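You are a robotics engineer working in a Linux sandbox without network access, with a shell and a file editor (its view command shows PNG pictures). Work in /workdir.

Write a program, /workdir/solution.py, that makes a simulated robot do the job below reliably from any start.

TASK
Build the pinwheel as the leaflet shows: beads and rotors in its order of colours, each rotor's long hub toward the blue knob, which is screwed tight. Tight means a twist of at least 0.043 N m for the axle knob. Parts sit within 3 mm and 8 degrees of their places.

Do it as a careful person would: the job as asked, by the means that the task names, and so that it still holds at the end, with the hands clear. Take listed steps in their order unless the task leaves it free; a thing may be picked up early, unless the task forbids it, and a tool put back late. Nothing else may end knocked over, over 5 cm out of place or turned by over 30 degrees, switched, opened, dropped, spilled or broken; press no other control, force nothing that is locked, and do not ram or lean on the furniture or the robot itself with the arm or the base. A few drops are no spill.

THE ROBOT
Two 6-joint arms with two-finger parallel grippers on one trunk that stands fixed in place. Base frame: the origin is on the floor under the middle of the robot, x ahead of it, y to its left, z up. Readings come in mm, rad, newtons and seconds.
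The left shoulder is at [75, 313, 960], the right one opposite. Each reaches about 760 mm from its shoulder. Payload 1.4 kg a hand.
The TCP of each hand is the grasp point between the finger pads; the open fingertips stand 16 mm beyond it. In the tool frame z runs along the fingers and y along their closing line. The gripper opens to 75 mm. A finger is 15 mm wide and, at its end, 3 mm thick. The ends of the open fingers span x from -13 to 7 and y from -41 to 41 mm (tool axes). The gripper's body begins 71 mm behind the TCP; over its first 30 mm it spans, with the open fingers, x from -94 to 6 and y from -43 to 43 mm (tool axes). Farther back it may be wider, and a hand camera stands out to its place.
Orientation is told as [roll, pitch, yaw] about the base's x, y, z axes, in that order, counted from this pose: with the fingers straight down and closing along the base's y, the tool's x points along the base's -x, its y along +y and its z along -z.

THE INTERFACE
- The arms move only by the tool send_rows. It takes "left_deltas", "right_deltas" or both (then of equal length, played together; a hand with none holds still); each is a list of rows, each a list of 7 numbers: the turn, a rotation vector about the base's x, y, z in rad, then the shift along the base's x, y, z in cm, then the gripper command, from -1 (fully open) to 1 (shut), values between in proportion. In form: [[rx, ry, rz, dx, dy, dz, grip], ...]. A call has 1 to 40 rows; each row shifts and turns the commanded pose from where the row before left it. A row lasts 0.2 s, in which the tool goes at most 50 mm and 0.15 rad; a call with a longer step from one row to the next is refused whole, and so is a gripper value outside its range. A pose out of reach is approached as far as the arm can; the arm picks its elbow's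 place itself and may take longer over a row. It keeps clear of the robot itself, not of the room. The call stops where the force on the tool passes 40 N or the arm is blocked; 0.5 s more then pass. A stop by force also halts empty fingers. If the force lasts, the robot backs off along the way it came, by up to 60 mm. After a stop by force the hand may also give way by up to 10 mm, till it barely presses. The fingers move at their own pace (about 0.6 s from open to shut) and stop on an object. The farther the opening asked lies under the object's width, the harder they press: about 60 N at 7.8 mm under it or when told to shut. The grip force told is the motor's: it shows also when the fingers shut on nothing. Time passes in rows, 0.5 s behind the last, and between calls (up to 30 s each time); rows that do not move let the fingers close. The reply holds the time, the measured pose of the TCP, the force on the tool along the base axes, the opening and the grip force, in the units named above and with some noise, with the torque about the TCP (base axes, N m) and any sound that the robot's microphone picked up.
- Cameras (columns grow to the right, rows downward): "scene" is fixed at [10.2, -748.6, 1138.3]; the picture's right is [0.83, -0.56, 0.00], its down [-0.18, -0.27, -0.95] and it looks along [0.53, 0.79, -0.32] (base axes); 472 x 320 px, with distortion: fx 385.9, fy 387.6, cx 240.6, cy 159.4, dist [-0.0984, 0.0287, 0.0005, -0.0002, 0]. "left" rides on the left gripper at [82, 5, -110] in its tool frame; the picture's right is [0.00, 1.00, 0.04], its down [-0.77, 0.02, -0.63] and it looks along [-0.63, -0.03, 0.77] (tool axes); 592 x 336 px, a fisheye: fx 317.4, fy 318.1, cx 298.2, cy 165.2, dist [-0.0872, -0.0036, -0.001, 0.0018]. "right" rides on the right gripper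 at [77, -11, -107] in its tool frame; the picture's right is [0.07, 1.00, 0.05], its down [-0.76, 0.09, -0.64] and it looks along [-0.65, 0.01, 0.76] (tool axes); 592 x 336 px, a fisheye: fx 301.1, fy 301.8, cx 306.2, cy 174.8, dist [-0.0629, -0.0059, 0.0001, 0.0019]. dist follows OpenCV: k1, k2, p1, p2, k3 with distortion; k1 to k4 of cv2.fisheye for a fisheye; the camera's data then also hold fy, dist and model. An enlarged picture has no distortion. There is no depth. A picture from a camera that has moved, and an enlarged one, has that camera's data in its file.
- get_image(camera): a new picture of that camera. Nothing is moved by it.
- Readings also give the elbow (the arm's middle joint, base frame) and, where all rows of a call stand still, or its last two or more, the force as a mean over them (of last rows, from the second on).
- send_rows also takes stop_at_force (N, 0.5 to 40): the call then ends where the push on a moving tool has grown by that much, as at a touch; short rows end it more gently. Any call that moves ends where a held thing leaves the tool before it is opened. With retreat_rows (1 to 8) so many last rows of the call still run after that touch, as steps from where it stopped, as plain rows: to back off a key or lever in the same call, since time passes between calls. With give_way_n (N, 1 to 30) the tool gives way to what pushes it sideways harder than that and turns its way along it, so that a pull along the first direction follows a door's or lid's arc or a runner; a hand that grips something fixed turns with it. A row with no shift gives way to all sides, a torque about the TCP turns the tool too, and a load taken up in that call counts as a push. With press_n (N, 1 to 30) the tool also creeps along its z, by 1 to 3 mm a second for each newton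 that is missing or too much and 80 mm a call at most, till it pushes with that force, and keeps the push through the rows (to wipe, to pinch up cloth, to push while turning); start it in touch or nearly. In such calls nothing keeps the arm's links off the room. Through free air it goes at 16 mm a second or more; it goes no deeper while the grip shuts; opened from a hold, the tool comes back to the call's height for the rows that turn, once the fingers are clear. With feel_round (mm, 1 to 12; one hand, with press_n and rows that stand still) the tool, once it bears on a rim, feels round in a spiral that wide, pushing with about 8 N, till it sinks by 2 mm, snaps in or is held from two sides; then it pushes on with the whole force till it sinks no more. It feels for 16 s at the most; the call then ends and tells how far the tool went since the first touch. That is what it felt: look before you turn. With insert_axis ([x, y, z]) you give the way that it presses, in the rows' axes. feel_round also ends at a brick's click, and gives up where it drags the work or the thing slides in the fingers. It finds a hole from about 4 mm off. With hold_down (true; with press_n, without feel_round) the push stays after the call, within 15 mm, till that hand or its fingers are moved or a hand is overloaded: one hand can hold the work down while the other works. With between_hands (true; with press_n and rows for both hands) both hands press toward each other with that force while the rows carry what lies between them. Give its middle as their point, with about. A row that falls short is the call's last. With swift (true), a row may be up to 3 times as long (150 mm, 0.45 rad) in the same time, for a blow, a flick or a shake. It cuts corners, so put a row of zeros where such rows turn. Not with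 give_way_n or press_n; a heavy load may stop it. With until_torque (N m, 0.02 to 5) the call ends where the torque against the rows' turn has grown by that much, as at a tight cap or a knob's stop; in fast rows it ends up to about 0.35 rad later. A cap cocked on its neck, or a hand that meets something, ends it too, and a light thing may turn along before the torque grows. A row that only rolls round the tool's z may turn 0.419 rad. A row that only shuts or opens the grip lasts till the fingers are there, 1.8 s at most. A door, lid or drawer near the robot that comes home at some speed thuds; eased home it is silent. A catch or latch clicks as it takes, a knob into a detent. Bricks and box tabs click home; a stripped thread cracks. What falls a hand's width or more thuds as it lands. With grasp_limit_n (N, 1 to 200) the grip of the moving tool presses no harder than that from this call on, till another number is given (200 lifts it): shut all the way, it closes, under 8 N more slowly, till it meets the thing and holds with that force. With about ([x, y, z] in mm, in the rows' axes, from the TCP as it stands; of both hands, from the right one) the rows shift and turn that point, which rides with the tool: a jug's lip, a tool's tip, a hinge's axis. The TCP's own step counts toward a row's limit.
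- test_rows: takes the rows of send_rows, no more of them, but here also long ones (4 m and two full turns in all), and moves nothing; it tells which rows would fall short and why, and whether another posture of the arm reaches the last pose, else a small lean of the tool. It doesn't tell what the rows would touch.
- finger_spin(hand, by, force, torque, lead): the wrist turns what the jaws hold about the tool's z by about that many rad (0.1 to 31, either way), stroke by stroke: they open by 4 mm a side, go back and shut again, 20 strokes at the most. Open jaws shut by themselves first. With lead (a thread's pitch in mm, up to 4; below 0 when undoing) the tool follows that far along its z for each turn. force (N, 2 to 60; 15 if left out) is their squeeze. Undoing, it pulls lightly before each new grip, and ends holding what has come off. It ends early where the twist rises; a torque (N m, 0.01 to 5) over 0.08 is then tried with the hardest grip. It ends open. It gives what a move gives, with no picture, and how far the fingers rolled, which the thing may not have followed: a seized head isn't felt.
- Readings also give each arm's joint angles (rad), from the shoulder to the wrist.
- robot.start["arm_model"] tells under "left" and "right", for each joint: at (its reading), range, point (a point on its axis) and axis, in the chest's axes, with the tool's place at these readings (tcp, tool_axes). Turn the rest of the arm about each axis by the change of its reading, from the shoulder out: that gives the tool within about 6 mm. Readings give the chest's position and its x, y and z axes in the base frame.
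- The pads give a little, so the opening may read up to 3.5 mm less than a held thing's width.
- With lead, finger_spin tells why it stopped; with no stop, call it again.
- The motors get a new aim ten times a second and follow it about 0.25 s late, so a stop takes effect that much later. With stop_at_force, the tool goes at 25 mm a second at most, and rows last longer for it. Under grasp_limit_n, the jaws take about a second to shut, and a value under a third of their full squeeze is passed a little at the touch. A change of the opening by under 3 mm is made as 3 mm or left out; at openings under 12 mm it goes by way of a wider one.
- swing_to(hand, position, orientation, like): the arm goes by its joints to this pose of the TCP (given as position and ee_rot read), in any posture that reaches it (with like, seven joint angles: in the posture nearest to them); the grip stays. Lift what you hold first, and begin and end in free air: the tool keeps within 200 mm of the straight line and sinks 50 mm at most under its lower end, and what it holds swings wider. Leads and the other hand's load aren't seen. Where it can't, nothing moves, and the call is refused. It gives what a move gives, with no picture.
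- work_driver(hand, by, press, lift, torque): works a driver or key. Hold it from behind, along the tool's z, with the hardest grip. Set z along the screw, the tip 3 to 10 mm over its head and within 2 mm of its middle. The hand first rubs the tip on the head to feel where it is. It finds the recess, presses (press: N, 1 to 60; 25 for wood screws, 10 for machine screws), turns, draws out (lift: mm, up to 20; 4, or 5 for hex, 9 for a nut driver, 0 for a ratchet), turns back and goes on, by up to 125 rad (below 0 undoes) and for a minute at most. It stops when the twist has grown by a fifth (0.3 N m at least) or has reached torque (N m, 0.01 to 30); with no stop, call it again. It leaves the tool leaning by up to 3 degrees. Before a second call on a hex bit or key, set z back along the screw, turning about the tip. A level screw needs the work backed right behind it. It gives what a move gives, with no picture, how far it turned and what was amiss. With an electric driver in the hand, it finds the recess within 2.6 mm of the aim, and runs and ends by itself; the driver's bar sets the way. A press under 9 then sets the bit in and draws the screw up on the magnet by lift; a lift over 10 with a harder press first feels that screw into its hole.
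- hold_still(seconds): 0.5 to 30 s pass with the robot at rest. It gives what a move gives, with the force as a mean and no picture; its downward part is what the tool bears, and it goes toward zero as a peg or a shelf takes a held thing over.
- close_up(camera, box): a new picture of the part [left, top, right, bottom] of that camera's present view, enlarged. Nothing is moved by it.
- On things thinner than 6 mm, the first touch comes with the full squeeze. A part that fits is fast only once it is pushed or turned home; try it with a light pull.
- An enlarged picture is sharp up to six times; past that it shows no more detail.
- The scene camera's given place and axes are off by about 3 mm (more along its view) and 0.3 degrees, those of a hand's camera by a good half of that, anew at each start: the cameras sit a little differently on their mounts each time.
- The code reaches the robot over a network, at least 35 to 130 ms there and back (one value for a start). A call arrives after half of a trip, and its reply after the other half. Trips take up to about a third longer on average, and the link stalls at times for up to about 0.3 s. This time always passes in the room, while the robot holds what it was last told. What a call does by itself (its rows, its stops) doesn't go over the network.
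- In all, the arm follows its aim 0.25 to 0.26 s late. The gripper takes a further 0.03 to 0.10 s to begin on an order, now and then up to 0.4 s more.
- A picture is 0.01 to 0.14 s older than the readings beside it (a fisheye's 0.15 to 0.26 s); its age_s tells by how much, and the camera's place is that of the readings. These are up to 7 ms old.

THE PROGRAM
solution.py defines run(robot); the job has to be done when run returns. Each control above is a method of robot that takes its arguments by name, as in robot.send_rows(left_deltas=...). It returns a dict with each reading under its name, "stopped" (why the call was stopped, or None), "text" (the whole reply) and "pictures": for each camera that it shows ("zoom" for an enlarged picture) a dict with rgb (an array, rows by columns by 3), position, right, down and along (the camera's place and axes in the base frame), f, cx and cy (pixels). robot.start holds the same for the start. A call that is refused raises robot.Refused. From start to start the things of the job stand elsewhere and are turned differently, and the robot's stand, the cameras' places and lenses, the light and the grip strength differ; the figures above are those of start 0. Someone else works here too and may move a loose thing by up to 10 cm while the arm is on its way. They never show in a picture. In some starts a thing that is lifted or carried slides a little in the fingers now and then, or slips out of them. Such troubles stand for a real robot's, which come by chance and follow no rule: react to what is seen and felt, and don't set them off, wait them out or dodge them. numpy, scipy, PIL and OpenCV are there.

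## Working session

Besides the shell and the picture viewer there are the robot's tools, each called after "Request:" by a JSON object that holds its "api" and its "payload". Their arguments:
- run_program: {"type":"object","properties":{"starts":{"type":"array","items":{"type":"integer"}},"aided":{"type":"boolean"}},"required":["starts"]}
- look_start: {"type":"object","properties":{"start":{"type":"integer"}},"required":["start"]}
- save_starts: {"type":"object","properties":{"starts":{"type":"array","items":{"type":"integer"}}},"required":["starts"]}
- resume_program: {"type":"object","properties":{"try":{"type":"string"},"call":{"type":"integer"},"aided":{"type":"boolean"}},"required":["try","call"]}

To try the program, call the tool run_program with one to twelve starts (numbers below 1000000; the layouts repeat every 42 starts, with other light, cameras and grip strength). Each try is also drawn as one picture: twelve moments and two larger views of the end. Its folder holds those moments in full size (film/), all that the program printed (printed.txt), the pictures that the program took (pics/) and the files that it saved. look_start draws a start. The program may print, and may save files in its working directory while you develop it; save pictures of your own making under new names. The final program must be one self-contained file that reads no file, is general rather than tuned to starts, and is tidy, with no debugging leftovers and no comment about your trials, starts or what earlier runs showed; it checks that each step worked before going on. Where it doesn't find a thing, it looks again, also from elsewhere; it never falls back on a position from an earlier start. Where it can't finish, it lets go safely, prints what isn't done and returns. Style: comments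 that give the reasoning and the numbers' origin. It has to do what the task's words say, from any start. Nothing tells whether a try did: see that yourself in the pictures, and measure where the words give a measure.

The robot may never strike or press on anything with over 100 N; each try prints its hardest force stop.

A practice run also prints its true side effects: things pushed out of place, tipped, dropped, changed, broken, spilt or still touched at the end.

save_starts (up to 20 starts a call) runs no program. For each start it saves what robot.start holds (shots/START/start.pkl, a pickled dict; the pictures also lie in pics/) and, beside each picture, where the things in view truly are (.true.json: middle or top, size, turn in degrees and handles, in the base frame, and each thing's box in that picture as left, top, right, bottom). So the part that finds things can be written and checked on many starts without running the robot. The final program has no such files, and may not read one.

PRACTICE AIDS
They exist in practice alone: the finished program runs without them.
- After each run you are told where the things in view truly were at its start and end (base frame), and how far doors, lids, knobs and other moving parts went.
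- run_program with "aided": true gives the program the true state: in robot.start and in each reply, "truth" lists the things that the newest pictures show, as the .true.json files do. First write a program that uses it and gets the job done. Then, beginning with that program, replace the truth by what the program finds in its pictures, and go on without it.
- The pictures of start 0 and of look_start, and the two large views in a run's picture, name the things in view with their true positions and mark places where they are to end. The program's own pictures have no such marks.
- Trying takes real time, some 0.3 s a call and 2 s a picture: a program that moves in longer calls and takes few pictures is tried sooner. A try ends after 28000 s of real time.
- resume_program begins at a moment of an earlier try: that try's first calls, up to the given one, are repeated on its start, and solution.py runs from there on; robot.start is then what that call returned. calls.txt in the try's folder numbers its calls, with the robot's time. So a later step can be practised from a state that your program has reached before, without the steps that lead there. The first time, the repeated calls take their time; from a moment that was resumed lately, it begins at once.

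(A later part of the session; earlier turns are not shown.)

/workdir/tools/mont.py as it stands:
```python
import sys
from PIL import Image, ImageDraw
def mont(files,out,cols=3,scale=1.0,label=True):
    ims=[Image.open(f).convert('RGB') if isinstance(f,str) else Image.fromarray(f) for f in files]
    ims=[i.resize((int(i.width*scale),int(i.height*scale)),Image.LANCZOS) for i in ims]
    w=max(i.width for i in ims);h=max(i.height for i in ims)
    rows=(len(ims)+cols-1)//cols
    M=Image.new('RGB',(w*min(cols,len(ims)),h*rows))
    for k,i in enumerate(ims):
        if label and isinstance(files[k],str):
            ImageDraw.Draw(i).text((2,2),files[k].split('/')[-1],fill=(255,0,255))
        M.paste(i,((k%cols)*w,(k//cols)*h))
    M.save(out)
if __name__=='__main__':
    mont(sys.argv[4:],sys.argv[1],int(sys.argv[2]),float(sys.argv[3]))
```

```bash
cd /workdir && cat src/h_handle.py src/i_join.py
```

```text
# ---------------------------------------------------------------- picking and putting

HOVER = 45      # height from which a thing is looked at last and taken; over all that lies round it
MARGIN = 5.5    # between each open finger and the thing
DETOUR = 2.5    # as much strain as it is worth to put a thing down and take it anew


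def strain(room, arm, thing, grips, places):
    """For each grip and each column of places, how hard it is for the arm to hold the thing at all
    of that column: near the end of a joint's range, stretched out or close to something.
    Infinite where it can't."""
    shut, opened = (room.gauge(arm, [thing], thing.width + 2 * margin) for margin in (0, MARGIN))
    q = arm.joints(places[:, None] @ grips[:, None])
    leeway = arm.leeway(q).min(0)
    cost = np.where(leeway > 0.03, 0.02 / leeway ** 2 + 3 * np.clip(1.1 - q[..., 2].min(0), 0, 1), np.inf)
    for at in q:
        fine = np.isfinite(cost)
        if fine.any():
            gap = opened(at[fine])
            # The balls stand up to 4 mm proud of the real hand, and places are known to 2 mm. So a
            # slight overlap is a last resort, as long as the fingers don't close into it.
            bearable = (gap > -6) & (shut(at[fine]) > np.minimum(gap, 0) - 1)
            cost[fine] += np.where(bearable, 4 / np.maximum(gap, 1) + 3 * np.maximum(1 - gap, 0), np.inf)
    return cost


def along(poses, way, distances):
    """A row of the poses for each distance."""
    return poses[None].shifted(np.reshape(distances, (-1, 1, 1)) * way)


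class Choice:
    """Per arm and grip, the easiest column of the places: its strain and its first pose."""

    def __init__(self, room, thing, places):
        self.grips, dislike = thing.grips()
        cost = np.array([strain(room, arm, thing, self.grips, places) for arm in room.arms])
        self.cost, self.poses = cost.min(2) + dislike / 2, places[0, cost.argmin(2)]

    @classmethod
    def lying(cls, room, thing, pose, drawback=0.0):
        choice = cls(room, thing, along(thing.alike(pose), Z, [0, HOVER]))
        choice.cost += drawback
        return choice

    def to(self, other):
        return (self.cost + other.cost).min()


def free_spots(room, thing):
    """Poses all over the table in which the thing could lie, each the roomiest for 60 mm round,
    and what speaks against each."""
    n = 6000
    places = np.c_[RANDOM.uniform(215, 560, n), RANDOM.uniform(-450, 450, n), np.zeros(n)]
    places[:, 2] = room.floor(places)
    poses = Pose(rot(Z, RANDOM.uniform(-np.pi, np.pi, n)), places) @ thing.resting()
    # The table's edge isn't known, but there is table between the trays and for 160 mm round the foot.
    sure = np.vstack([room.built[0].pose(ring(160, 0))] + [tray.points() for tray in room.all(Tray)])
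    table = Solids([hull(np.vstack([sure - 500 * Z, sure + 500 * Z]))])
    poses = poses[table.distance(poses(thing.pose.inv()(thing.focus()))).max(1) < -10]
    others = Solids([s for t in room.things if t is not thing for s in t.solids()])
    points = outline_points(thing, poses)
    points[..., 2] = room.table + 8     # a level at which rims and rests are met
    gap, spots = others.distance(points).min(1), []
    while gap.max() > 6:
        i = gap.argmax()
        spots.append((poses[i], max(25 - gap[i], 0) / 10))
        gap[norm(poses.p - poses.p[i]) < 60] = 0
    return spots


def look_at(room, arm, thing, wider=1):
    """Corrects the thing's pose by a close-up from where the camera is, if that shows it."""
    views = [room.picture(arm, thing.focus(), [thing], 18 * wider)]
    fit = thing.fit(views, np.multiply(thing.lying_spread, [wider, wider, 1, 1, 1, wider]))
    if thing.is_seen(fit, views):
        thing.pose = fit.pose
        return True
    return False


def seize(room, arm, thing, grip, way):
    """Closes the fingers on the thing, coming from that way."""
    tool = thing.pose @ grip
    if norm(arm.pose.p - tool.p - way) > 15:
        room.go(arm, arm.joints(tool.shifted(way)))
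    arm.grip(thing.width + 2 * MARGIN)
    arm.slide(tool.shifted(25 * unit(way)))
    arm.settle(tool.shifted(25 * unit(way)), 16 * Z, 1.5)
    stopped = arm.slide(tool, 0.2, False)
    for _ in range(2):
        if not stopped and norm(arm.pose(16 * Z) - tool(16 * Z)) > 1.2:
            stopped = arm.nudge(16 * Z, tool(16 * Z), free=False)
    arm.grip(0, grasp_limit_n=thing.squeeze)
    if not -4.5 < arm.width - thing.width < 1.5:    # the pads give by up to 3.5 mm
        arm.grip(max(arm.width, thing.width) + 2 * MARGIN)
        arm.slide(tool.shifted(way), free=False)
        raise Lost(f"the fingers missed the {thing}")
    arm.held, arm.grasp = thing, arm.pose.inv() @ thing.pose
    arm.grasp = arm.grasp.shifted(-Y * (arm.grasp @ grip).p[1])     # the jaws have centred it


def pick(room, thing, here, there):
    """Takes the thing in the way that suits both choices best. Gives the arm, and the pose there."""
    best = np.unravel_index((here.cost + there.cost).argmin(), here.cost.shape)
    arm, grip, thing.pose = room.arms[best[0]], here.grips[best[1]], here.poses[best]
    room.make_way(arm)
    arm.opening = 60
    hover = (thing.pose @ grip).shifted(HOVER * Z)
    hidden = Solids(room.solids([thing])).hide((hover @ arm.mount).p, thing.focus()).mean() > 0.3
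    size = norm(np.ptp(thing.focus(), axis=0))  # from the hover, the camera takes in about 165 mm
    for from_above, wider in (hidden or size > 165, 1), (True, 2.5):
        if not (from_above and room.look_from(arm, thing.focus(), Z, 0.25, 150 + size / 2, [thing])):
            room.go(arm, arm.joints(hover))
        if look_at(room, arm, thing, wider):
            break
    else:
        raise Lost(f"the {thing} isn't where it was")
    # The pads are wide enough to take a thing a little off their middle, which helps next to a rim.
    grips = along(grip, np.cross(grip.y, thing.pose.R[2]), [0, -2.5, 2.5])[:, 0]
    gaps = room.gauge(arm, [thing], thing.width + 2 * MARGIN)(arm.joints(thing.pose @ grips))
    grip = grips[np.minimum(gaps, 6).argmax()]
    seize(room, arm, thing, grip, HOVER * Z)
    arm.slide((thing.pose @ grip).shifted(HOVER * Z), free=False)
    return arm, there.poses[best]


def let_go(arm, thing, way):
    arm.held = None
    arm.grip(thing.width + 2 * MARGIN)
    arm.slide(arm.pose.shifted(way), 0.4, False)


def put(room, arm, pose):
    thing, tool = arm.held, pose @ arm.grasp.inv()
    room.go(arm, arm.joints(tool.shifted(HOVER * Z)))
    arm.slide(tool, 0.2, False)
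    let_go(arm, thing, HOVER * Z)
    thing.pose = pose


def fetch(room, thing, there):
    """Gives the arm that holds the thing in a grip with which it can take it there. Where no grip
    suits both ends well, the thing is first moved to a spot from which one does."""
    here = Choice.lying(room, thing, thing.pose)
    if here.to(there) > here.cost.min() + there.cost.min() + DETOUR:
        spots = [Choice.lying(room, thing, *spot) for spot in free_spots(room, thing)]
        spot = min(spots, key=lambda s: here.to(s) + s.to(there), default=here)
        if spot.to(there) + here.to(spot) - here.cost.min() < here.to(there) - 0.5:
            put(room, *pick(room, thing, here, spot))
            here = spot
    if not np.isfinite(here.to(there)):
        raise NoWay(f"no grip suits the {thing}")
    return pick(room, thing, here, there)[0]


# ---------------------------------------------------------------- joining two parts
# The arm alone gets a part to within 2 to 5 mm of its place. So the other hand's camera looks
# at the part and its host from two sides, and the part's grasp is corrected by what it sees.

def sightlines(room, eye, face, sights, without):
    """Joints, ways and distances from which the camera sees a face. sights are the least and the
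    greatest sine of its angle over the face."""
    n = 6000
    ways = turned(face.R, direction(RANDOM.uniform(-np.pi, np.pi, n), np.arcsin(RANDOM.uniform(*sights, n))))
    far = 150 + 320 * RANDOM.uniform(size=n) ** 2
    q, i = room.viewpoints(eye, face(np.vstack([corners((-6, -6, 0.5), (6, 6, 10)), -4 * Z])), ways, far, without)
    return q, ways[i], far[i]


def from_two_sides(room, eye, face, sights, focus, without, shoot, read):
    """Takes the camera round a face, until read makes sense of what shoot got at two places well
    apart. The newest pictures come first."""
    q, ways, far = sightlines(room, eye, face, sights, without)
    clear = room.gauge(eye)(q) > 25
    q, ways, far = q[clear], ways[clear], far[clear]
    # Best are near views that take in all of the focus, with the table as a plain background,
    # but not from so high that its top glares.
    camera, other = eye.tool(q) @ eye.mount, room.other(eye)
    seen = eye.sees(camera.inv()(focus), 0) & ~Solids(other.bulk()).hide(camera.p[:, None], focus)
    cost = far / 200 - 5 * seen.mean(1) - np.minimum(ways[:, 2], 0.3) + 3 * np.maximum(ways[:, 2] - 0.7, 0)
    visits = []
    for _ in range(min(5, len(q))):
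        partners = [way for way, _ in visits] or ways
        order = np.argsort(cost + 1 / (norm(np.cross(ways[:, None], partners)).max(1) + 0.01) + 0.3 * norm(q - eye.q))
        went = room.go_to_first(eye, q[order])
        way = ways[order[went or 0]]
        cost += 2 * (angle_between(ways, way) < 0.25)
        if went is not None:
            views = shoot()
            for other_way, other_views in visits:
                result = norm(np.cross(way, other_way)) > 0.4 and read(views + other_views)
                if result:
                    return result
            visits.append((way, views))


class Joint:
    """A held thing on its way onto or into a host. Depths count from the host's mouth."""

    def __init__(self, room, arm, host, spin):
        self.room, self.arm, self.eye = room, arm, room.other(arm)
        self.thing, self.host, self.spin = arm.held, host, spin
        self.sway = np.multiply(host.standing_spread, [2, 1, 0.3, 1, 1, 1])     # the host's spread when it is touched
        self.squint = np.zeros(3)   # how far the watching camera is off, where it stands now

    goal = property(lambda self: self.host.mouth() @ self.spin)
    depth = property(lambda self: -self.goal.inv()(self.thing.pose.p)[2])
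    up = property(lambda self: Z - self.goal.z[2] * self.goal.z)    # across the axis, so none on an upright one

    def tool(self, depth, turn=0 * Z):
        return self.goal @ Pose(rot(turn), -np.multiply.outer(depth, Z)) @ self.arm.grasp.inv()

    def last_free(self, tools, width, leeway=0.03):
        """Up to which of these poses the arm can follow, with the fingers that far apart."""
        q, clearance = self.arm.joints(tools[1:]), self.room.gauge(self.arm, [self.thing], width)
        return np.cumprod((clearance(q) > 0) & (self.arm.leeway(q) > leeway), 0).sum(0)

    def pictures(self):
        """Close-ups of the mouth and of the whole host."""
        frames = self.goal(drum(18, -35, 35)), self.host.focus()
        return [self.room.picture(self.eye, frame, [self.thing, self.host]) for frame in frames]

    def read(self, views, host_spread, wobble):
        """The fits of host and thing, or None if either is in doubt."""
        host = self.host.fit([view.amended(self.thing) for view in views], host_spread, wobble)
        close = [view.amended(self.host, -shift) for view, shift in zip(views, host.shifts)][::2]
        thing = self.thing.fit(close, self.thing.held_spread, wobble / 3)
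        if len(close) > 1 and min(thing.shares) < 0.8:  # it may have slid or swivelled between the pads
            slid = self.thing.fit(close, (5, 2, 5, 0.02, 0.12, 0.02), wobble / 3, self.arm.grasp.inv() @ Pose(p=8 * Z))
            thing = slid if slid.score > 1.1 * thing.score else thing
        if host.share > 0.5 and min(thing.shares) > 0.55:
            return host, thing

    def study(self, host_spread):
        focus = np.vstack([self.host.focus(), self.goal(drum(7, -22, -12)), self.thing.pose(drum(5, 3, 9))])
        fits = from_two_sides(self.room, self.eye, self.goal, self.thing.sights, focus, [self.thing, self.host],
                              self.pictures, lambda views: self.read(views, host_spread, 0.6))
        self.squint = fits[0].shifts[0] if fits else np.zeros(3)
        return fits

    def measure(self):
        """A large correction moves the wrist, with errors of its own, and so calls for another look."""
        for _ in range(3):
            fits = self.study(self.host.standing_spread)
            if not fits:
                raise Trouble(f"the {self.thing} isn't seen at the {self.host}")
            step = self.thing.pose.step_to(fits[1].pose)
            self.room.move_built(self.host, fits[0].pose)
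            self.thing.pose = fits[1].pose
            self.arm.grasp = self.arm.pose.inv() @ self.thing.pose
            if self.arm.leeway(self.arm.joints(self.tool(np.array([-10, 15])))).min() < 0:
                raise Trouble(f"the {self.thing} has turned too far in the fingers")
            if norm(step[:3]) < 7 and norm(step[3:]) < 4 * DEG:
                return
            self.stand_off()
        raise Trouble(f"the looks at the {self.thing} don't agree")

    def glance(self):
        """Where the thing is against the mouth, which it may be pushing aside. One view mostly does."""
        views = [view.amended(None, -self.squint) for view in self.pictures()]
        fits = self.read(views, self.sway, 0) or self.study(self.sway)
        if fits:
            return (self.host.mouth(fits[0].pose) @ self.spin).inv()(fits[1].pose.p)

    def mouth_now(self):
        views = [view.amended(self.thing, -self.squint) for view in self.pictures()]
        return self.host.mouth(self.host.fit(views, self.sway).pose)

    def is_on(self, depth):
        """A part that rides on the rim is off the middle, and only seems a little deep. One that is
        well on may be hidden, but then the arm's readings tell its place well enough."""
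        at = self.glance() if depth < 5 else self.mouth_now().inv()(self.thing.pose.p)
        return at is not None and norm(at[:2]) < 8 and -at[2] > max(depth, 0.3 + 0.5 * norm(at[:2]))

    def stand_off(self):
        """Leaves a gap before the mouth that the camera can look into past thing and fingertips."""
        tool = self.tool(min(-9, self.arm.grasp.inv()(FINGER[:2])[:, 2].min() - 12))
        self.arm.slide(tool, 0.08, False)   # slowly, so that a tilted host doesn't fall back with a jolt
        self.arm.settle(tool, self.arm.grasp.p, 2.5)

    def run_up(self, bite):
        """Each move ends about 0.7 mm off at random. Steps that all go the same way share the same
        friction, so their misses can be averaged. On the level axle, a touch tips the pinwheel up
        and folds the wrist down; a part that comes a little high is helped on by that."""
        arm, point, axis = self.arm, self.arm.grasp.p, self.goal.z
        marks = self.goal.p - np.outer([-15, -10, -7, -4.5, -2, bite], axis) + 0.8 * self.up
        arm.settle(self.tool(-7), point, 5)
        arm.nudge(point, marks[0])
        arm.nudge(point, marks[1])
        for here, there, share in zip(marks[1:], marks[2:], (0.5, 0.4, 0.3, 0.25)):
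            step = there - here + share * (here - self.thing.pose.p)
            arm.creep(point, np.linspace(0, step, int(norm(step) / 1.5) + 2)[1:])

    def stir(self, point, radii):
        """Takes a point of the tool round the axis, in circles that pass through these radii."""
        turns = np.arange(1, 8 * len(radii) + 9) / 8
        circles = direction(2 * np.pi * turns) * np.interp(turns, range(len(radii) + 2), [0, *radii, 0])[:, None]
        self.arm.creep(point, turned(self.goal.R, circles))

    def coax(self, depth):
        """Whether the thing is that deep, if need be after stirring it off a rim or shoulder. The
        host goes along for the first 3 mm or so."""
        if self.is_on(depth):
            return True
        self.stir(self.arm.grasp.p, (2.7, 4.1, 5.5))
        return self.is_on(depth)

    def enter(self, least, go_on):
        """Just in, which does no harm if it misses; then go_on takes it so deep that there is no doubt."""
        for _ in range(10):
            self.measure()
            self.run_up(3.5)
            if self.coax(least) and go_on():
                return
            self.stand_off()
        raise Trouble(f"the {self.thing} doesn't go onto the {self.host}")

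    def inspect(self, depth, spread):
        """How deep the thing really sits, now that it is free of the fingers."""
        room, thing = self.room, self.thing
        places = [self.goal.shifted((short - depth) * self.goal.z) for short in (0, 2.5 * spread)]
        focus = np.vstack([place(thing.pose.inv()(thing.focus())) for place in places])
        thing.pose = places[0]
        top = thing.pose @ Pose(p=thing.height * thing.scale * Z)

        def read(views):
            sought = thing.plugged()
            for sought.pose in places:
                fit = sought.fit(views, (2.5, 2.5, spread, *thing.held_spread[3:]), 0.6)
                if thing.is_seen(fit, views):
                    return fit

        for eye in self.arm, self.eye:
            room.make_way(eye)
            fit = from_two_sides(room, eye, top, (0.25, 0.85), focus, [thing, self.host],
                                 lambda: [room.picture(eye, focus, [thing], 15)], read)
            if fit:
                thing.pose = fit.pose
                return self.depth
        raise Lost(f"the {thing} isn't seen on the {self.host}")

    def complete(self, depth):
        """Tells whether the thing got that deep."""
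        try:
            self.room.go(self.arm, self.arm.joints(self.tool(-25)))
            self.stand_off()
            self.put_on(depth)
        except Trouble:
            at = self.goal.inv()(self.thing.pose.p)
            if norm(at[:2]) > 10 or at[2] > 25:
                raise
            if at[2] > 0:   # otherwise it is on its host, and safest left there
                self.arm.slide(self.tool(-25))
                raise
        return self.leave(depth)


class Threading(Joint):
    """A loose part. It is slid on as far as the hand can go; its weight or the next part does the rest."""
    WELL_ON, PAST_STEP = 18, 13.5   # the axle's thread ends 10.5 mm deep, in a step of 0.5 mm

    def rock(self):
        """Tilts the thing to every side in turn: 3 degrees lift its bore's edge over the step, and
        8 would jam it. Stirring would only take the loosely standing pinwheel along."""
        sides = direction(np.arange(9) * 45 * DEG)
        tools = self.tool(self.WELL_ON, np.multiply.outer(np.linspace(0, 6 * DEG, 5), sides))
        q = self.arm.joints(tools)
        self.arm.follow([*q[self.last_free(tools, self.thing.width), range(len(sides))], q[0, 0]], 0.3, False)

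    def go_on(self):
        self.arm.slide(self.tool(self.WELL_ON), 0.1, False)
        if self.is_on(self.PAST_STEP):
            return True
        self.rock()
        return self.is_on(self.PAST_STEP)

    def put_on(self, depth):
        self.enter(1.2, self.go_on)
        self.room.make_way(self.arm)
        # The axle gives way upward only, and least near the block, where a short part would bind.
        tools = self.tool(np.linspace(self.depth, min(depth, 7 * self.thing.height), 40)).shifted(self.up)
        self.arm.slide(tools[self.last_free(tools, self.thing.width + 2 * MARGIN)], 0.2, False)

    def leave(self, depth):
        """A bead has to drop home. A part on the axle only has to leave room for the next to get on."""
        drops, left_at = self.goal.z[2] > 0.9, self.depth
        let_go(self.arm, self.thing, (20 + left_at) * self.goal.z)
        seen = self.inspect(depth if drops else left_at, 5)
        self.host.bare = max(seen / Thing.scale - self.thing.height, 11)
        self.thing.pose = self.goal.shifted(-depth * self.goal.z)
        return seen > (depth - 5 if drops else self.thing.height + 4)


class Seating(Joint):
    """A close-fitting square part. From 8 mm on it stands by itself, and mostly drops home when let go."""

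    def push(self, depth, most):
        """Pushes a newton harder whenever the thing hardly moves, until it stands still at that
        depth. A square part wedges when the hand is a hair to one side; wiggling frees it."""
        arm, force, stalls = self.arm, 2, 0
        while stalls < 3 and force <= most:
            was = self.depth
            if arm.lean(self.tool(min(was + 1, depth)), arm.grasp.p, -force * self.goal.z):
                break
            if self.depth < min(was + 1.5, depth - 2) and force > 3:
                self.stir(8 * Z, (2.5, 2.5))
            if self.depth < was + 1.5:
                force, stalls = force + 1, stalls + (self.depth > depth - 2)
        arm.lean(self.tool(min(self.depth, depth)), arm.grasp.p, 0 * Z)

    def put_on(self, depth):
        def go_on():
            self.room.make_way(self.arm)
            self.push(depth, 8)
            return self.depth > 8

        self.enter(0.6, go_on)

    def leave(self, depth):
        arm, thing = self.arm, self.thing
        for most in 8, 12, 16, None:
            let_go(arm, thing, -35 * arm.pose.z)
            home = self.inspect(depth, 2.5) > depth - 2.5
            if home or not most:
                return home
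            self.room.make_way(arm)
            seize(self.room, arm, thing, arm.grasp.inv(), -35 * (thing.pose @ arm.grasp.inv()).z)
            self.push(depth, most)


class Screwing(Joint):
    """The knob on the axle's thread. Angles count clockwise from the spin that it came in."""
    PITCH, CATCH = 1.0, 3.5     # the thread's pitch, and the depth at which it begins
    TURNS = 4, 12   # it has 4.6 turns, and takes more as the pads slip
    # The twist asked for is 0.043 N m, and readings scatter by 0.015. With this grip the pads slip
    # at about 0.15 N m, a third of what would tip the pinwheel over.
    TWIST, SQUEEZE = 0.06, 10
    TRIAL = 12 * DEG    # enough to take up the give of wrist and pinwheel
    tight = False

    twist = property(lambda self: self.arm.moment @ self.goal.z)
    angle = property(lambda self: -heading((self.goal.inv() @ self.thing.pose).x))

    def arc(self):
        """How far the hand can turn to either side."""
        angles = np.outer(np.arange(0, 120, 5) * DEG, [-1, 1])
        tools = self.tool(np.array([[-7], [self.CATCH]]), -np.multiply.outer(angles[:, None], Z))
        return angles[self.last_free(tools, self.thing.width + 2 * MARGIN + 3, 0.06).min(0), [0, 1]]

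    def turn(self, start, end, depth, pace, free=False, **options):
        tools = self.tool(depth, -np.outer(np.linspace(start, end, 12), Z))
        return self.arm.follow(self.arm.joints(tools), pace, free, **options)

    def drawn_along(self, before):
        """How far the last spacer and hub have come toward the knob since that picture."""
        after, axis = self.pictures()[0], self.goal.z
        plane = np.array([axis, unit(np.cross(axis, self.goal.p - after.pose.p))])
        patch = self.goal.p + np.mgrid[-28:-7, -9:10].reshape(2, -1).T @ plane
        shifts = np.mgrid[-8:16:0.5, -6:6.5:0.5].reshape(2, -1).T
        moved = patch + (shifts @ plane)[:, None]
        shown = self.eye.sees(before.pose.inv()(patch), 0) & self.eye.sees(after.pose.inv()(moved), 0)
        change = colour_axes(after.sample(after.project(moved))) - colour_axes(before.sample(before.project(patch)))
        return shifts[(((norm(change[..., 1:]) * shown).sum(1) + 5) / (shown.sum(1) + 5)).argmin(), 0]

    def engage(self):
        """Sets the knob on with a turn, and tries it with a light pull. That has to draw the axle
        along by more than the 5.5 mm of play that the stick has. Gives the angle that it is left at."""
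        for _ in range(10):
            self.measure()
            before = self.pictures()[0]
            self.run_up(self.CATCH)
            self.coax(1.2)
            on = min(self.arc()[1], Knob.stroke[1])
            self.turn(0, on, self.CATCH, 0.4)
            self.turn(on, on, -7, 0.06)
            if self.drawn_along(before) > 6.5:
                self.turn(on, on, self.CATCH, 0.06)
                return on
            self.turn(on, 0, -12, 0.6)  # well clear, since a mere touch might make it catch unnoticed
            self.stand_off()
        raise Trouble("the knob doesn't catch the thread")

    def release(self):
        self.arm.grip(self.thing.width + 2 * MARGIN + 3)
        self.arm.grasp = Pose(self.arm.grasp.R, (-3, 0, 5) - 7 * self.arm.grasp.z)  # in the middle of the pads from now on

    def resistance(self, angle, depth):
        """The twist that the knob withstands: the reading after a little more turning, less that
        after the same move with open fingers, which is the wrist's own friction."""
        self.turn(angle, angle + self.TRIAL, depth, 0.3)
        gripping = self.twist
        self.release()
        self.turn(angle + self.TRIAL, angle, depth, 0.6)
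        self.turn(angle, angle + self.TRIAL, depth, 0.3)
        return gripping - self.twist

    def put_on(self, seat):
        """Stroke by stroke, until the knob has withstood the twist three times running. One such
        reading in twenty comes from the wrist's friction alone."""
        angle, turns, withstood = self.engage(), 0.0, 0
        self.room.make_way(self.arm)
        start, end = self.arc() - (0, self.TRIAL)
        self.release()
        for _ in range(int(self.TURNS[1] * 2 * np.pi / max(end - start, self.TRIAL))):
            depth = min(self.CATCH + self.PITCH * turns, seat)
            self.turn(angle, start, depth, 1.0, True)
            self.arm.grip(0, grasp_limit_n=self.SQUEEZE)
            stopped = self.turn(start, start + self.TRIAL if withstood else end, depth, 0.9, until_torque=self.TWIST + 0.01)
            angle = np.clip(self.angle, start, end)
            turns += (angle - start) / (2 * np.pi)
            if stopped or turns > self.TURNS[0]:
                withstood = withstood + 1 if self.resistance(angle, depth) > self.TWIST else 0
            else:
                withstood = 0
                self.release()
            self.tight = withstood == 3
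            if self.tight:
                break

    def leave(self, seat):
        let_go(self.arm, self.thing, 25 * self.goal.z)
        return self.inspect(seat, 5) > seat - 6 and self.tight  # the pull leaves the stick leaning by up to its play
```

```bash
cd /workdir && cat src/k_build.py src/j_survey.py dev/hooks.py
```

```text
# ---------------------------------------------------------------- the job

# How deep each part goes, at scale 1, as measured on the built pinwheel.
STICK_DEPTH, BLOCK_DEPTH, KNOB_DEPTH = 23.7, 18.0, 9.4
DROOP = 3.2 * DEG   # of the laden axle, from the play of stick and block


def places_on(host, thing, spins, depth):
    """The poses that the hand must be able to give a part: before the mouth, and well on."""
    mouth, shares = host.mouth(), np.linspace(0, 1, 4)
    places = along(mouth @ spins, mouth.z, [25, *-shares * min(depth, 80 if mouth.z[2] > 0.9 else 45)])
    return places @ Pose(rot(Z, -np.r_[0, np.linspace(*thing.stroke, 4)][:, None]))


def choice_at(room, host, thing, spins, depth):
    """An arm suits the worse the fewer places the other one has to watch from."""
    there = Choice(room, thing, places_on(host, thing, spins, depth))
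    for cost, arm in zip(there.cost, room.arms):
        cost += 150 / (1 + len(sightlines(room, room.other(arm), host.mouth(), thing.sights, [thing, host])[0]))
    return there


def axle_spin(room, block, stick):
    """The block fits the square stick in four ways. This is the one that suits the arms best."""
    lying, costs = block.pose, []
    for k in range(4):
        trips = [(Choice.lying(room, block, lying), choice_at(room, stick, block, stick.spins()[[k]], BLOCK_DEPTH))]
        block.pose = stick.mouth().shifted(-BLOCK_DEPTH * Z) @ stick.spins()[k] @ Pose(rot(Y, DROOP))
        for part in room.all((Spacer, Rotor, Knob)):
            depth = KNOB_DEPTH if isinstance(part, Knob) else Block.shaft
            trips.append((Choice.lying(room, part, part.pose), choice_at(room, block, part, part.spins(), depth)))
        block.pose = lying
        costs.append(sum(min(a.to(b), a.cost.min() + b.cost.min() + DETOUR, 100) for a, b in trips))
    return stick.spins()[[np.argmin(costs)]]


def set_down(room, arm):
    """Puts what the arm holds on a free spot, as it lies there by itself."""
    thing, other, best = arm.held, room.other(arm), (np.inf, None)
    room.go_to_first(other, [other.rest])
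    for spot, drawback in free_spots(room, thing):
        poses = thing.alike(spot)
        cost = drawback + strain(room, arm, thing, arm.grasp.inv()[None], along(poses, Z, [0, HOVER]))[0]
        best = min(best, (cost.min(), poses[cost.argmin()]), key=lambda pair: pair[0])
    if not np.isfinite(best[0]):
        raise NoWay(f"no place to put the {thing} down")
    put(room, arm, best[1])


def join(room, thing, host, depth):
    spins = axle_spin(room, thing, host) if isinstance(thing, Block) else thing.spins()
    arm = fetch(room, thing, choice_at(room, host, thing, spins, depth))
    cost = strain(room, arm, thing, arm.grasp.inv()[None], places_on(host, thing, spins, depth))
    if not np.isfinite(cost.min()):
        raise NoWay(f"the {thing} can't be fitted in the grip that it is in")
    kind = Screwing if isinstance(thing, Knob) else Threading if isinstance(thing, Turned) else Seating
    if not kind(room, arm, host, spins[cost.argmin()]).complete(depth):
        raise Trouble(f"the {thing} isn't home")


def mount(room, thing, host, depth):
    """Fetches a part and joins it to its host, starting afresh when something goes amiss."""
    for _ in range(8):
        try:
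            return join(room, thing, host, depth * Thing.scale)
        except Trouble as trouble:
            holder = room.holder()
            if not holder and not isinstance(trouble, (Lost, NoWay)):
                raise
            print(f"{trouble}; starting that step afresh")
            if isinstance(trouble, NoWay):
                thing.stroke = np.multiply(thing.stroke, 0.85)  # shorter strokes need less room
            if holder:
                set_down(room, holder)
                follow_foot(room)
            else:
                find_again(room, thing)
    raise Trouble(f"the {thing} couldn't be fitted")


def steps(room):
    """Each part in the leaflet's order, with its host and its depth."""
    bead_colours, rotor_colours = read_leaflet(room)
    foot, stick, block, knob = (room.all(kind)[0] for kind in (Foot, Stick, Block, Knob))
    beads = sorted(room.all(Bead), key=lambda bead: bead_colours.index(bead.colour))
    rotors = sorted(room.all(Rotor), key=lambda rotor: rotor_colours.index(rotor.colour))
    first, last = room.all(Spacer)
    yield stick, foot, STICK_DEPTH
    for i, bead in enumerate(beads):
        yield bead, stick, Stick.height - STICK_DEPTH - i * Bead.height
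    yield block, stick, BLOCK_DEPTH
    depth = Block.shaft
    for thing in first, *rotors, last:
        yield thing, block, depth
        depth -= thing.height
    yield knob, block, KNOB_DEPTH


def build(room):
    try:
        calibrate(room)
    except Trouble as trouble:  # someone may have moved the foot meanwhile
        print(f"{trouble}; calibrating afresh")
        calibrate(room)
    survey(room)
    for thing, host, depth in steps(room):
        mount(room, thing, host, depth)
        room.built.append(thing)


def run(robot):
    room = Room(robot)
    try:
        build(room)
        print("The pinwheel is built and its knob is tight.")
    except Exception as trouble:    # whatever it is, the hands still have to come clear
        fitted = ", ".join(str(thing) for thing in room.built[1:]) or "nothing"
        print(f"The pinwheel isn't finished: {trouble}. Fitted so far: {fitted}; all other parts are still to be fitted.")
    try:
        if room.holder():
            set_down(room, room.holder())
        room.rest()
    except (Trouble, robot.Refused) as trouble:
        print(f"The hands couldn't be taken clear: {trouble}.")


# ---------------------------------------------------------------- finding things

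def overview(room, arm, low, high):
    """Pictures that between them show that part of the table, from near and from above where the arm can."""
    points = RANDOM.uniform([*low, room.table + 10], [*high, room.table + 10], (250, 3))
    q = RANDOM.uniform([-1.3, -0.4, 0.9, 0.7, -0.6, -1.9], [1.3, 1.0, 2.0, 1.45, 0.6, 1.9], (2500, 6))
    q = q[np.abs((arm.tool(q) @ arm.mount).p[:, 2] - room.table - 340) < 70]
    q = q[room.gauge(arm)(q) > 35]
    camera = arm.tool(q) @ arm.mount
    seen = camera.inv()(points)
    shown = arm.sees(seen, 20) & (unit(seen)[..., 2] > 0.65)
    # A spot is shown the better the more pixels it gets; 1 is straight down from 400 mm.
    quality = shown * np.minimum(400 ** 2 * (camera.p[:, 2:] - room.table) / norm(seen) ** 3, 1)
    need, stops, views = np.ones(len(points)), [], []
    while len(stops) < 7 and (need ** 2).mean() > 0.015:
        best = (quality @ need ** 2).argmax()
        need *= 1 - 0.75 * quality[best]
        stops.append(q[best])
        quality[best] = 0
    while stops:
        if room.go_to_first(arm, [stops.pop(int(norm(stops - arm.q).argmin()))]) is not None:
            views.append(room.picture(arm, without=room.things))
    return views


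def side_of(room, arm):
    """Two corners of the arm's side of the table, from the foot to the end of its reach."""
    x, y, _ = room.all(Foot)[0].pose.p
    out = y + arm.outward * 620
    return np.array([(170, min(y, out)), (x + 310, max(y, out))])


def try_places(room, thing, flat, count):
    """The free places at which the map shows the thing best; it is given the size seen there."""
    found = []
    for span in thing.spans:
        thing.span = span
        found += [(score, span, pose) for score, pose in flat.matches(thing.marks(), thing.turns, room.table + thing.raised)]
    others = Solids([s for t in room.things if t is not thing and not isinstance(t, Tray) for s in t.solids()])
    found = [f for f in sorted(found, key=lambda f: -f[0]) if f[0] > 0.3 and others.distance(f[2].p + [4 * Z, 10 * Z]).min() > 0
             and (thing.raised or room.floor(f[2].p) == room.table)]
    for _, thing.span, pose in found[:count]:
        yield Pose(pose.R, [*pose.p[:2], room.floor(pose.p) if thing.raised else room.table])


def find_large(room, thing, flat):
    """For things that the overview shows well enough."""
    for thing.pose in try_places(room, thing, flat, 4):
        fit = thing.fit(flat.views[-7:], thing.lying_spread, 1.0)
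        if fit.share > 0.6:
            thing.pose, thing.span = fit.pose, thing.span and thing.span * (1 + fit.x[6])
            return True
    return False


def fit_lying(thing, place, views):
    """The best fit among the ways that it may lie in at this place, and the place that this implies."""
    fits = []
    for lie in thing.lies():
        thing.pose = place @ lie
        fits.append((thing.fit(views, np.multiply(thing.lying_spread, 2), 0.7), lie))
    fit, lie = max(fits, key=lambda pair: pair[0].score)
    found = fit.pose @ lie.inv()
    return fit, Pose(rot(Z, heading(found.x)), [*found.p[:2], place.p[2]])


def find_part(room, arm, thing, flat):
    """A place counts if the part's outline fits close-ups from two sides."""
    for place in try_places(room, thing, flat, 4):
        thing.pose = place @ thing.lies()[0]
        views, back, focus = [], heading(arm.stand.p - place.p), thing.focus()
        for side in (-1, 1):
            if not room.look_from(arm, focus, direction(back + side, 62 * DEG), 0.25, 190, room.all(Tray) + [thing]):
                break
            views.append(room.picture(arm, focus, [thing], 25))
            fit, place = fit_lying(thing, place, views)
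            if not thing.is_seen(fit, views):
                break
        else:
            thing.pose, thing.spans = fit.pose, [thing.span]
            return True
    return False


def survey(room):
    """Each arm looks over its own side, first for what belongs there, and then for whatever is
    still missing. Large things come first, since bits of them may look like the small ones."""
    colours = "green", "white", "orange"
    left = [Leaflet(Pose()), StickTray(Pose()), Stick(Pose()), *(Bead(Pose(), c) for c in colours), Block(Pose()),
            Spacer(Pose()), Spacer(Pose())]
    right = [left[0], Tray(Pose()), *(Rotor(Pose(), c) for c in colours), Knob(Pose())]
    views = []
    for arm, wanted in zip(room.arms * 3, [left, right] + [left + right[2:], right + left[2:]] * 2):
        wanted = [thing for thing in wanted if thing not in room.things]
        if not wanted:
            continue
        room.make_way(arm)
        low, high = side_of(room, arm)
        fine = Map(overview(room, arm, low, high), low, high, 2)
        views += fine.views
        coarse = Map(views, low - (0, 250), high + (0, 250), 4)
        for thing in wanted:
            if find_part(room, arm, thing, fine) if thing.raised else find_large(room, thing, coarse):
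                room.things.append(thing)
            if room.all(Leaflet):
                room.unknown = [room.layer(35)]
    missing = [str(thing) for thing in left + right[1:] if thing not in room.things]
    if missing:
        raise Trouble("not found: " + ", ".join(missing))


def find_again(room, thing):
    """Looks round the place where it was, and then over the whole table."""
    near = min(room.arms, key=lambda arm: norm(arm.stand.p - thing.pose.p))
    was, middle = thing.pose, thing.points().mean(0)[:2]
    for arm, bounds in [(near, (middle - 190, middle + 190))] + [(arm, side_of(room, arm)) for arm in (near, room.other(near))]:
        room.make_way(arm)
        if find_part(room, arm, thing, Map(overview(room, arm, *bounds), *bounds, 2)):
            return
    thing.pose = was
    raise Trouble(f"the {thing} is nowhere to be seen")


def read_leaflet(room):
    """The colours of the beads from the bottom up, and of the rotors from the block outward."""
    leaflet = room.all(Leaflet)[0]
    spots = leaflet.on_sheet(Leaflet.beads + Leaflet.rotors, leaflet.pose)
    for arm in room.arms * 2:
        room.make_way(arm)
        if not room.look_from(arm, spots, (leaflet.pose @ leaflet.sheet).z, 0.25, 350, [leaflet], 30):
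            continue
        pose = leaflet.fit([room.picture(arm, without=[leaflet])], leaflet.lying_spread).pose
        view, orders = room.picture(arm, spots, margin=25), []
        for places, radius in ((Leaflet.beads, 2.5), (Leaflet.rotors, 4)):
            patches = [leaflet.on_sheet(place + ring(radius, 0)[:, :2], pose) for place in places]
            # Of the three colours, green is the least red and orange the most, by over 0.25 each.
            red = colour_axes(view.sample(view.project(patches)))[..., 1].mean(1)
            if np.diff(np.sort(red)).min() > 0.12:
                orders.append([("green", "white", "orange")[rank] for rank in red.argsort().argsort()])
        if len(orders) == 2:
            return orders
    raise Trouble("the leaflet can't be read")
# ================= dev hooks (not in the final program)
import pickle, time, traceback
np.set_printoptions(precision=1, suppress=True, linewidth=220)
T0 = time.time(); COUNT = [0]; NOW = [0.0]; VERB = [False]; SAVED = []; TRUTH = {}; DRAW = [True]
def say(*a):
    s = ' '.join(['[%3d %4.0f]' % (COUNT[0], NOW[0])] + [str(x) for x in a]); open('log.txt', 'a').write(s + '\n')
    if a[0] in ('DONE', 'SAID'): _print(s, flush=True)
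_print = print
def print(*a, **k): say('SAID', *a)
def print_exc():
    t = traceback.format_exc(); say(t); say('SAID', t.strip().split('\n')[-1])
class Spy:
    def __init__(s, r): s.r = r; s.start = r.start; s.Refused = r.Refused; s.note(r.start)
    def note(s, r):
        NOW[0] = r.get('time_s', NOW[0]); s.last = r
        if 'truth' in r: TRUTH['now'] = r['truth']; TRUTH.setdefault('start', r['truth'])
    def __getattr__(s, n):
        def f(**k):
            r = getattr(s.r, n)(**k); COUNT[0] += 1; s.note(r)
            if r.get('stopped'): say('STOPPED', r['stopped'][:75])
            for l in r['text'].split('\n'):
                if l and n == 'send_rows' and not l.startswith(('time_s', 'left_', 'right_', 'chest', 'left joints', 'right joints', 'stopped in', 'stops so far')): say('TEXT', l[:150])
            return r
        return f
def overlay(view, fit=None, i=0, txt=''):
    im = view.rgb.astype(np.float32); im = np.clip(im * np.clip(230 / np.percentile(im, 98), 1, 2.5), 0, 255).astype(np.uint8).copy()
    for fit in (fit if isinstance(fit, list) else [fit] if fit else []):
        p = fit.probes[i]; on = fit.on_edge[i] if hasattr(fit, 'on_edge') else np.zeros(len(p.u), bool)
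        for u, o in zip(p.u, on):
            cv2.polylines(im, [np.rint(u[1:4] * 16).astype(np.int32)], False, (0, 255, 255) if o else (255, 0, 255), 1, cv2.LINE_AA, 4)
        txt += ' %.2f' % fit.shares[i]
    cv2.putText(im, txt, (4, 22), 0, 0.75, (255, 255, 255), 5); cv2.putText(im, txt, (4, 22), 0, 0.75, (200, 0, 0), 2)
    return im
def show(name, im): cv2.imwrite(name + '.jpg', im[..., ::-1], [cv2.IMWRITE_JPEG_QUALITY, 90])
_picture = Arm.picture
def picture(self, *a, **k):
    v = _picture(self, *a, **k); v.n = COUNT[0]; v.truth = TRUTH.get('now'); v.width = self.width; v.fits = {}; w = copy.copy(v); w.rgb = w.image = None; SAVED.append(w); return v
Arm.picture = picture
_fit = Thing.fit
def fit_(self, views, *a, _fit=_fit, **k):
    d, DRAW[0] = DRAW[0], False; f = _fit(self, views, *a, **k); DRAW[0] = d
    if d and isinstance(self, Stick) and abs(self.pose.inv()(f.pose.p)[2]) > 5: say('  stick along', self.pose.inv()(f.pose.p), f.share)
    if VERB[0]: say('    fit', self, [v.n for v in views], f.x[:3], f.x[3:6] / DEG, (np.array(f.shares) * 100).round().astype(int))
    if DRAW[0]:
        for i, v in enumerate(views):
            show('f%04d_%s' % (v.n, type(self).__name__), overlay(v, f, i, '%d %s' % (v.n, self)))
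            v.__dict__.setdefault('fits', {})[str(self)] = (f.pose.R, f.pose.p, f.share)
    return f
Thing.fit = fit_
_sfit = Stick.fit; Stick.fit = lambda *a, **k: fit_(*a, _fit=_sfit, **k)
def dump(room, extra=None):
    out = []
    for v in SAVED:
        out.append(dict(n=v.n, side=v.arm.side, R=v.pose.R, p=v.pose.p, screens=v.screens, truth=v.truth, read=v.read, slack=v.slack,
                        width=v.width, fits=getattr(v, 'fits', {}), tag=getattr(v, 'tag', '')))
    pickle.dump(dict(views=out, scale=Thing.scale, table=room.table, things=[(str(t), t.pose.R, t.pose.p) for t in room.things],
                     arms={a.side: (a.base.R, a.base.p, a.mount.R, a.mount.p, a.offset) for a in room.arms}, extra=extra, wrench=WRENCH), open('log.pkl', 'wb'))
def pp(pose): return '%s z%s' % (pose.p, (pose.z * 100).round())
def dd(a, b): d = a.step_to(b); return '%s %s' % (d[:3], d[3:] / DEG)

import io, base64, zlib
class _P(pickle.Pickler):
    def persistent_id(s, o):
        if isinstance(o, type) and globals().get(o.__name__) is o and o.__module__ == Pose.__module__: return o.__name__
        if isinstance(o, Spy): return 'robot'
        if isinstance(o, np.ndarray) and o.size > 100000: return 'big'
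def checkpoint(name, state):
    b = io.BytesIO(); _P(b).dump((state, Thing.scale, COUNT[0], TRUTH)); open('cp_%s.bin' % name, 'wb').write(zlib.compress(b.getvalue())); say('CHECKPOINT', name)
def restore(robot, blob):
    class U(pickle.Unpickler):
        def persistent_load(s, n): return robot if n == 'robot' else None if n == 'big' else globals()[n]
    state, Thing.scale, COUNT[0], t = U(io.BytesIO(zlib.decompress(blob))).load(); TRUTH.update(t); return state
BLOB = None
WRENCH = []
_send = Arm.send
def send(self, aims, **o):
    r = _send(self, aims, **o); l = self.robot.last
    WRENCH.append((COUNT[0], self.side, bool(r), self.aim.copy(), self.read.copy(), np.r_[l[self.side + '_wrist_force'], l[self.side + '_moment']])); return r
Arm.send = send
def torques(read, w):
    P = links(read + 1e-4 * np.eye(7, 6, -1))[3]; J = P[0].step_to(P[1:]) / 1e-4 * [1e-3, 1e-3, 1e-3, 1, 1, 1]; return J @ w
```

```bash
cd /workdir/runs && source ../tools/pick.sh && cat ../tools/pick.sh && cat ../dev/full.py && lg 056_start168 170 235 170
```

```text
pick(){ ls $1/f*_$2.jpg | awk -F/ -v a=$3 -v b=$4 '{n=substr($2,2,4)+0; if(n>=a&&n<=b) print}' | head -${5:-99}; }
lg(){ awk -v a=$2 -v b=$3 '{n=substr($0,2,4)+0; if(n>=a&&n<=b) print}' $1/log.txt | cut -c1-${4:-140}; }
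def tr(*names): return [(t['name'][-5:], t['centre'], t['yaw'], t['tilt']) for t in TRUTH.get('now', []) if any(n in t['name'] for n in names) and t['centre'][2] > 0]
_pick = pick
def pick(*a):
    r = _pick(*a); arm = r[0]; g = arm.grasp.inv(); say('picked', arm.held, arm.side, g.p, g.z, 'w', arm.width, round(arm.held.width, 1), 'cost %.1f' % a[2].to(a[3])); return r
_gl = Joint.glance
def gl(s): r = _gl(s); say('  glance', r, 'believed', s.goal.inv()(s.thing.pose.p)); return r
Joint.glance = gl
_mn = Joint.mouth_now
def mn(s): r = _mn(s); say('  deep', (r @ s.spin).inv()(s.thing.pose.p), 'believed', s.goal.inv()(s.thing.pose.p)); return r
Joint.mouth_now = mn
_da = Screwing.drawn_along
def da(s, b): r = _da(s, b); say('  drawn', r); return r
Screwing.drawn_along = da
_me = Joint.measure
def me(s):
    h, g = s.host.mouth(), s.arm.grasp; _me(s); say('  measured host', dd(h, s.host.mouth()), 'grasp', dd(g, s.arm.grasp))
Joint.measure = me
_in = Joint.inspect
def ins(s, depth, within): r = _in(s, depth, within); say('  inspected', s.thing, r, s.goal.inv()(s.thing.pose.p), 'want %.1f' % depth); return r
Joint.inspect = ins
_cr = Arm.creep
def cr(s, *a):
    if len(a[1]) > 30: say('     stir')
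    return _cr(s, *a)
Arm.creep = cr
_le = Arm.lean; PUSH = []
def le(s, tool, point, force):
    r = _le(s, tool, point, force); PUSH.append('%d:%.1f' % (round(norm(force)), s.pose(point)[2] % 100))
    if not norm(force): say('  push', ' '.join(PUSH)); PUSH.clear()
    return r
Arm.lean = le
_ro = Threading.rock
def ro(s): say('     rock'); _ro(s)
Threading.rock = ro
_re = Screwing.resistance
def re_(s, a, d): r = _re(s, a, d); say('  resistance %d at %d d %.1f' % (1000 * r, a / DEG, d)); return r
Screwing.resistance = re_
_tu = Screwing.turn
def tu(s, a, b, d, *k, **o):
    r = _tu(s, a, b, d, *k, **o)
    if o and (r or s.twist > 0.05) or k[0] == 0.3: say('  stroke %d %d d %.1f M %d w %.1f' % (a / DEG, s.angle / DEG, d, 1000 * s.arm.moment @ s.goal.z, s.arm.width))
    return r
Screwing.turn = tu
_fo = Arm.follow
def fo(s, *a, **k):
    r = _fo(s, *a, **k)
    if not s.bias.any() and COUNT[0] > 5: say('  resync', s.side, (WRENCH[-1][3] - WRENCH[-1][4]) * 1000)
    return r
Arm.follow = fo
_fp = find_part
def find_part(room, arm, thing, flat):
    n = COUNT[0]; r = _fp(room, arm, thing, flat)
    if not r or COUNT[0] - n > 5: say('find', thing, r, COUNT[0] - n, thing.pose.p)
    return r
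FIRST, LAST = 0, 11
_survey, _mount, _steps, _run, _build = survey, mount, steps, run, build; ST = []
def survey(room): DRAW[0] = True; say('calibrated %.4f' % Thing.scale); _survey(room)
def steps(room):
    ST[:] = _steps(room); say([s[0].colour for s in ST]); return ST[:LAST]
def mount(room, *a): checkpoint('s%d' % (len(room.built) - 1), (room, list(ST))); _mount(room, *a)
_fa = find_again
def find_again(room, thing): was = thing.pose; _fa(room, thing); say('found again', thing, pp(thing.pose), 'was', pp(was))
def build(room):
    ROOM.append(room)
    try:
        if not BLOB: return _build(room)
        old, ST[:] = restore(room.left.robot, BLOB); room.__dict__.update(old.__dict__); DRAW[0] = True
        for thing, host, depth in ST[len(room.built) - 1:LAST]: mount(room, thing, host, depth); room.built.append(thing)
    except Exception: say(traceback.format_exc()); raise
ROOM = []
def run(robot):
    robot = Spy(robot); DRAW[0] = False
    if BLOB: Room.__init__ = lambda s, r: setattr(s, 'left', type('A', (), dict(robot=r)))
    try: _run(robot)
    except Exception: print_exc()
    say('real %d s, cpu %d s' % (time.time() - T0, time.process_time())); dump(ROOM[0])
[177  419]   measured host [0.4 1.7 0.1] [-0.1 -0.1  0.2] grasp [ 1.8  2.3 -0.2] [-0.1 -0.3  0.3]
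[185  427]   glance [-0.1 -0.4 -0.6] believed [ 0.3 -0.3 -3. ]
[185  427]      stir
[188  435]   glance [-3.7  2.5 -0.2] believed [-3.8  4.2 -0.9]
[212  485]   measured host [ 0.2 -2.3 -0.1] [ 0.1  0.1 -0.2] grasp [28.2 -1.3  5.3] [2.8 2.5 0.2]
[220  492]   glance [-1.5  0.5 -1.5] believed [ 0.  -0.4 -2.8]
[228  505]   push 2:66.3 2:58.3 2:49.1 2:48.1 3:48.0 4:48.1 0:50.7
```

```bash
cd /workdir/runs && source ../tools/pick.sh && python ../tools/mont.py /tmp/m.jpg 4 0.55 $(pick 056_start168 Stick 170 221 12) && lg 056_start168 150 170 170; for d in 05[1356]_start*; do awk '/picked wooden stick/{p=1;next} p&&/measured/{print; p=0}' $d/log.txt | sed 's/.*grasp//' | tr '\n' ' '; done | tr -s ' '
```

```text
[155  365] picked wooden stick left [14.8  0.  56.9] [-0.9 -0.  -0.4] w 10.5 11.6 cost 1.7
[169  398] picked wooden stick left [11.4  0.  88.8] [-1.   0.  -0.2] w 10.5 11.6 cost 1.8
 [-0.5 -1.2 0.1] [ 0.3 -1.2 0.4] [ 2. -1.3 0.1] [ 0. -0.7 -0.3] [ 1.7 -1.2 -1.8] [ 0. 0.6 -0. ] [ 2. -1.2 -2.1] [ 0.1 0.5 -0.3] [ 2.6 -1. -0.4] [-0. -0.1 -0.5] [-3. -1. 0.5] [-0. -0.7 -0.3] [ 0.6 0.6 -2.3] [-0. 0.8 0.1] [ 3.8 0.9 -3.6] [ 0. -0.3 -0.3] [-0.8 0.2 0.1] [-0. -1.6 -0. ] [ 0.6 -2.1 -0.1] [0.1 0.3 0.2] [ 0.8 -0.7 -1.9] [ 0.3 0.9 -1.1] [ 2.1 0.2 -0.3] [-0. 0.3 0.1] [-0.9 1.6 -0.5] [ 0. -1.4 0. ] [ 0.6 -0.7 0.3] [-0. 0.2 -0.7] [ 0.6 -0.3 -2.1] [-0. 0.4 0.3] [-1.8 1.6 -0.4] [-0.1 -0.6 -0.2] [ 1.5 -0.4 -2.5] [ 0. 0.6 -0.1] [ 0.2 0.3 -0.5] [ 0.1 -1.1 -0.3] [ 1.7 0.3 -0.2] [-0.1 -1. -0.2] [-2.1 0.4 -0.6] [-0.2 -1.1 -0.2] [1. 0.9 0.8] [-0. -0.4 0.1] [ 0.4 -0.9 0.2] [ 0. -1.1 0.5] [-0.7 -1.2 -0.9] [-0.3 0.8 0.7] [-1.6 -1.8 0.8] [ 0.2 -0.3 -0.7] [-2. 1.3 -2.1] [-0. 0.1 0.2] [-1.8 -0.5 0.7] [-0.2 0.5 -0.4] [ 1.9 0.9 -1.7] [-1.9 -0. -0.1] [-0.3 -4.2 1.2] [ 0.1 0.1 -0.2] [-0.5 -0.6 -0.3] [ 0.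 -0.4 0.3] [-0.1 0.5 -2.6] [ 0. 0.4 -0.1] [-0.3 -0.4 -1.2] [ 2.6 -0.1 1. ] [-0.3 0.2 -0.4] [ 0. -1.2 0. ] [ 0.2 0.6 -0.4] [ 0. -0.5 0.2] [ 1.7 0.9 -2.5] [-0. 0.1 0.1] [ 2.3 0.5 -2.6] [ 0. -0.9 -0.2] [-1.9 -0.3 -0.7] [ 0. -0.2 -0.1] [ 1.8 2.3 -0.2] [-0.1 -0.3 0.3] [ 2.8 -0.1 -2.3] [ 0.1 -0.7 -0.2] [-0.3 0.5 -0.6] [-0. -0.3 -0. ] [-0.2 -0.1 -0.5] [ 0.1 -2. 0.1] [-2.2 1.1 -1.9] [ 0.1 -0.2 -0.6] [ 0.6 -2.1 -1.2] [-0. 1.5 0. ] [ 2.9 0.3 -0.9] [-0.4 0.4 0.7] [ 4.1 -3.2 -0.2] [ 3. -0.9 -0.5] [-0.8 -0.4 1.3] [ 0.1 -1.1 0.1] [ 0.1 -1.1 1.6] [-0.2 -0.1 -0.3] [ 1.5 0. -1.6] [ 0.2 0.6 -1. ] 
```

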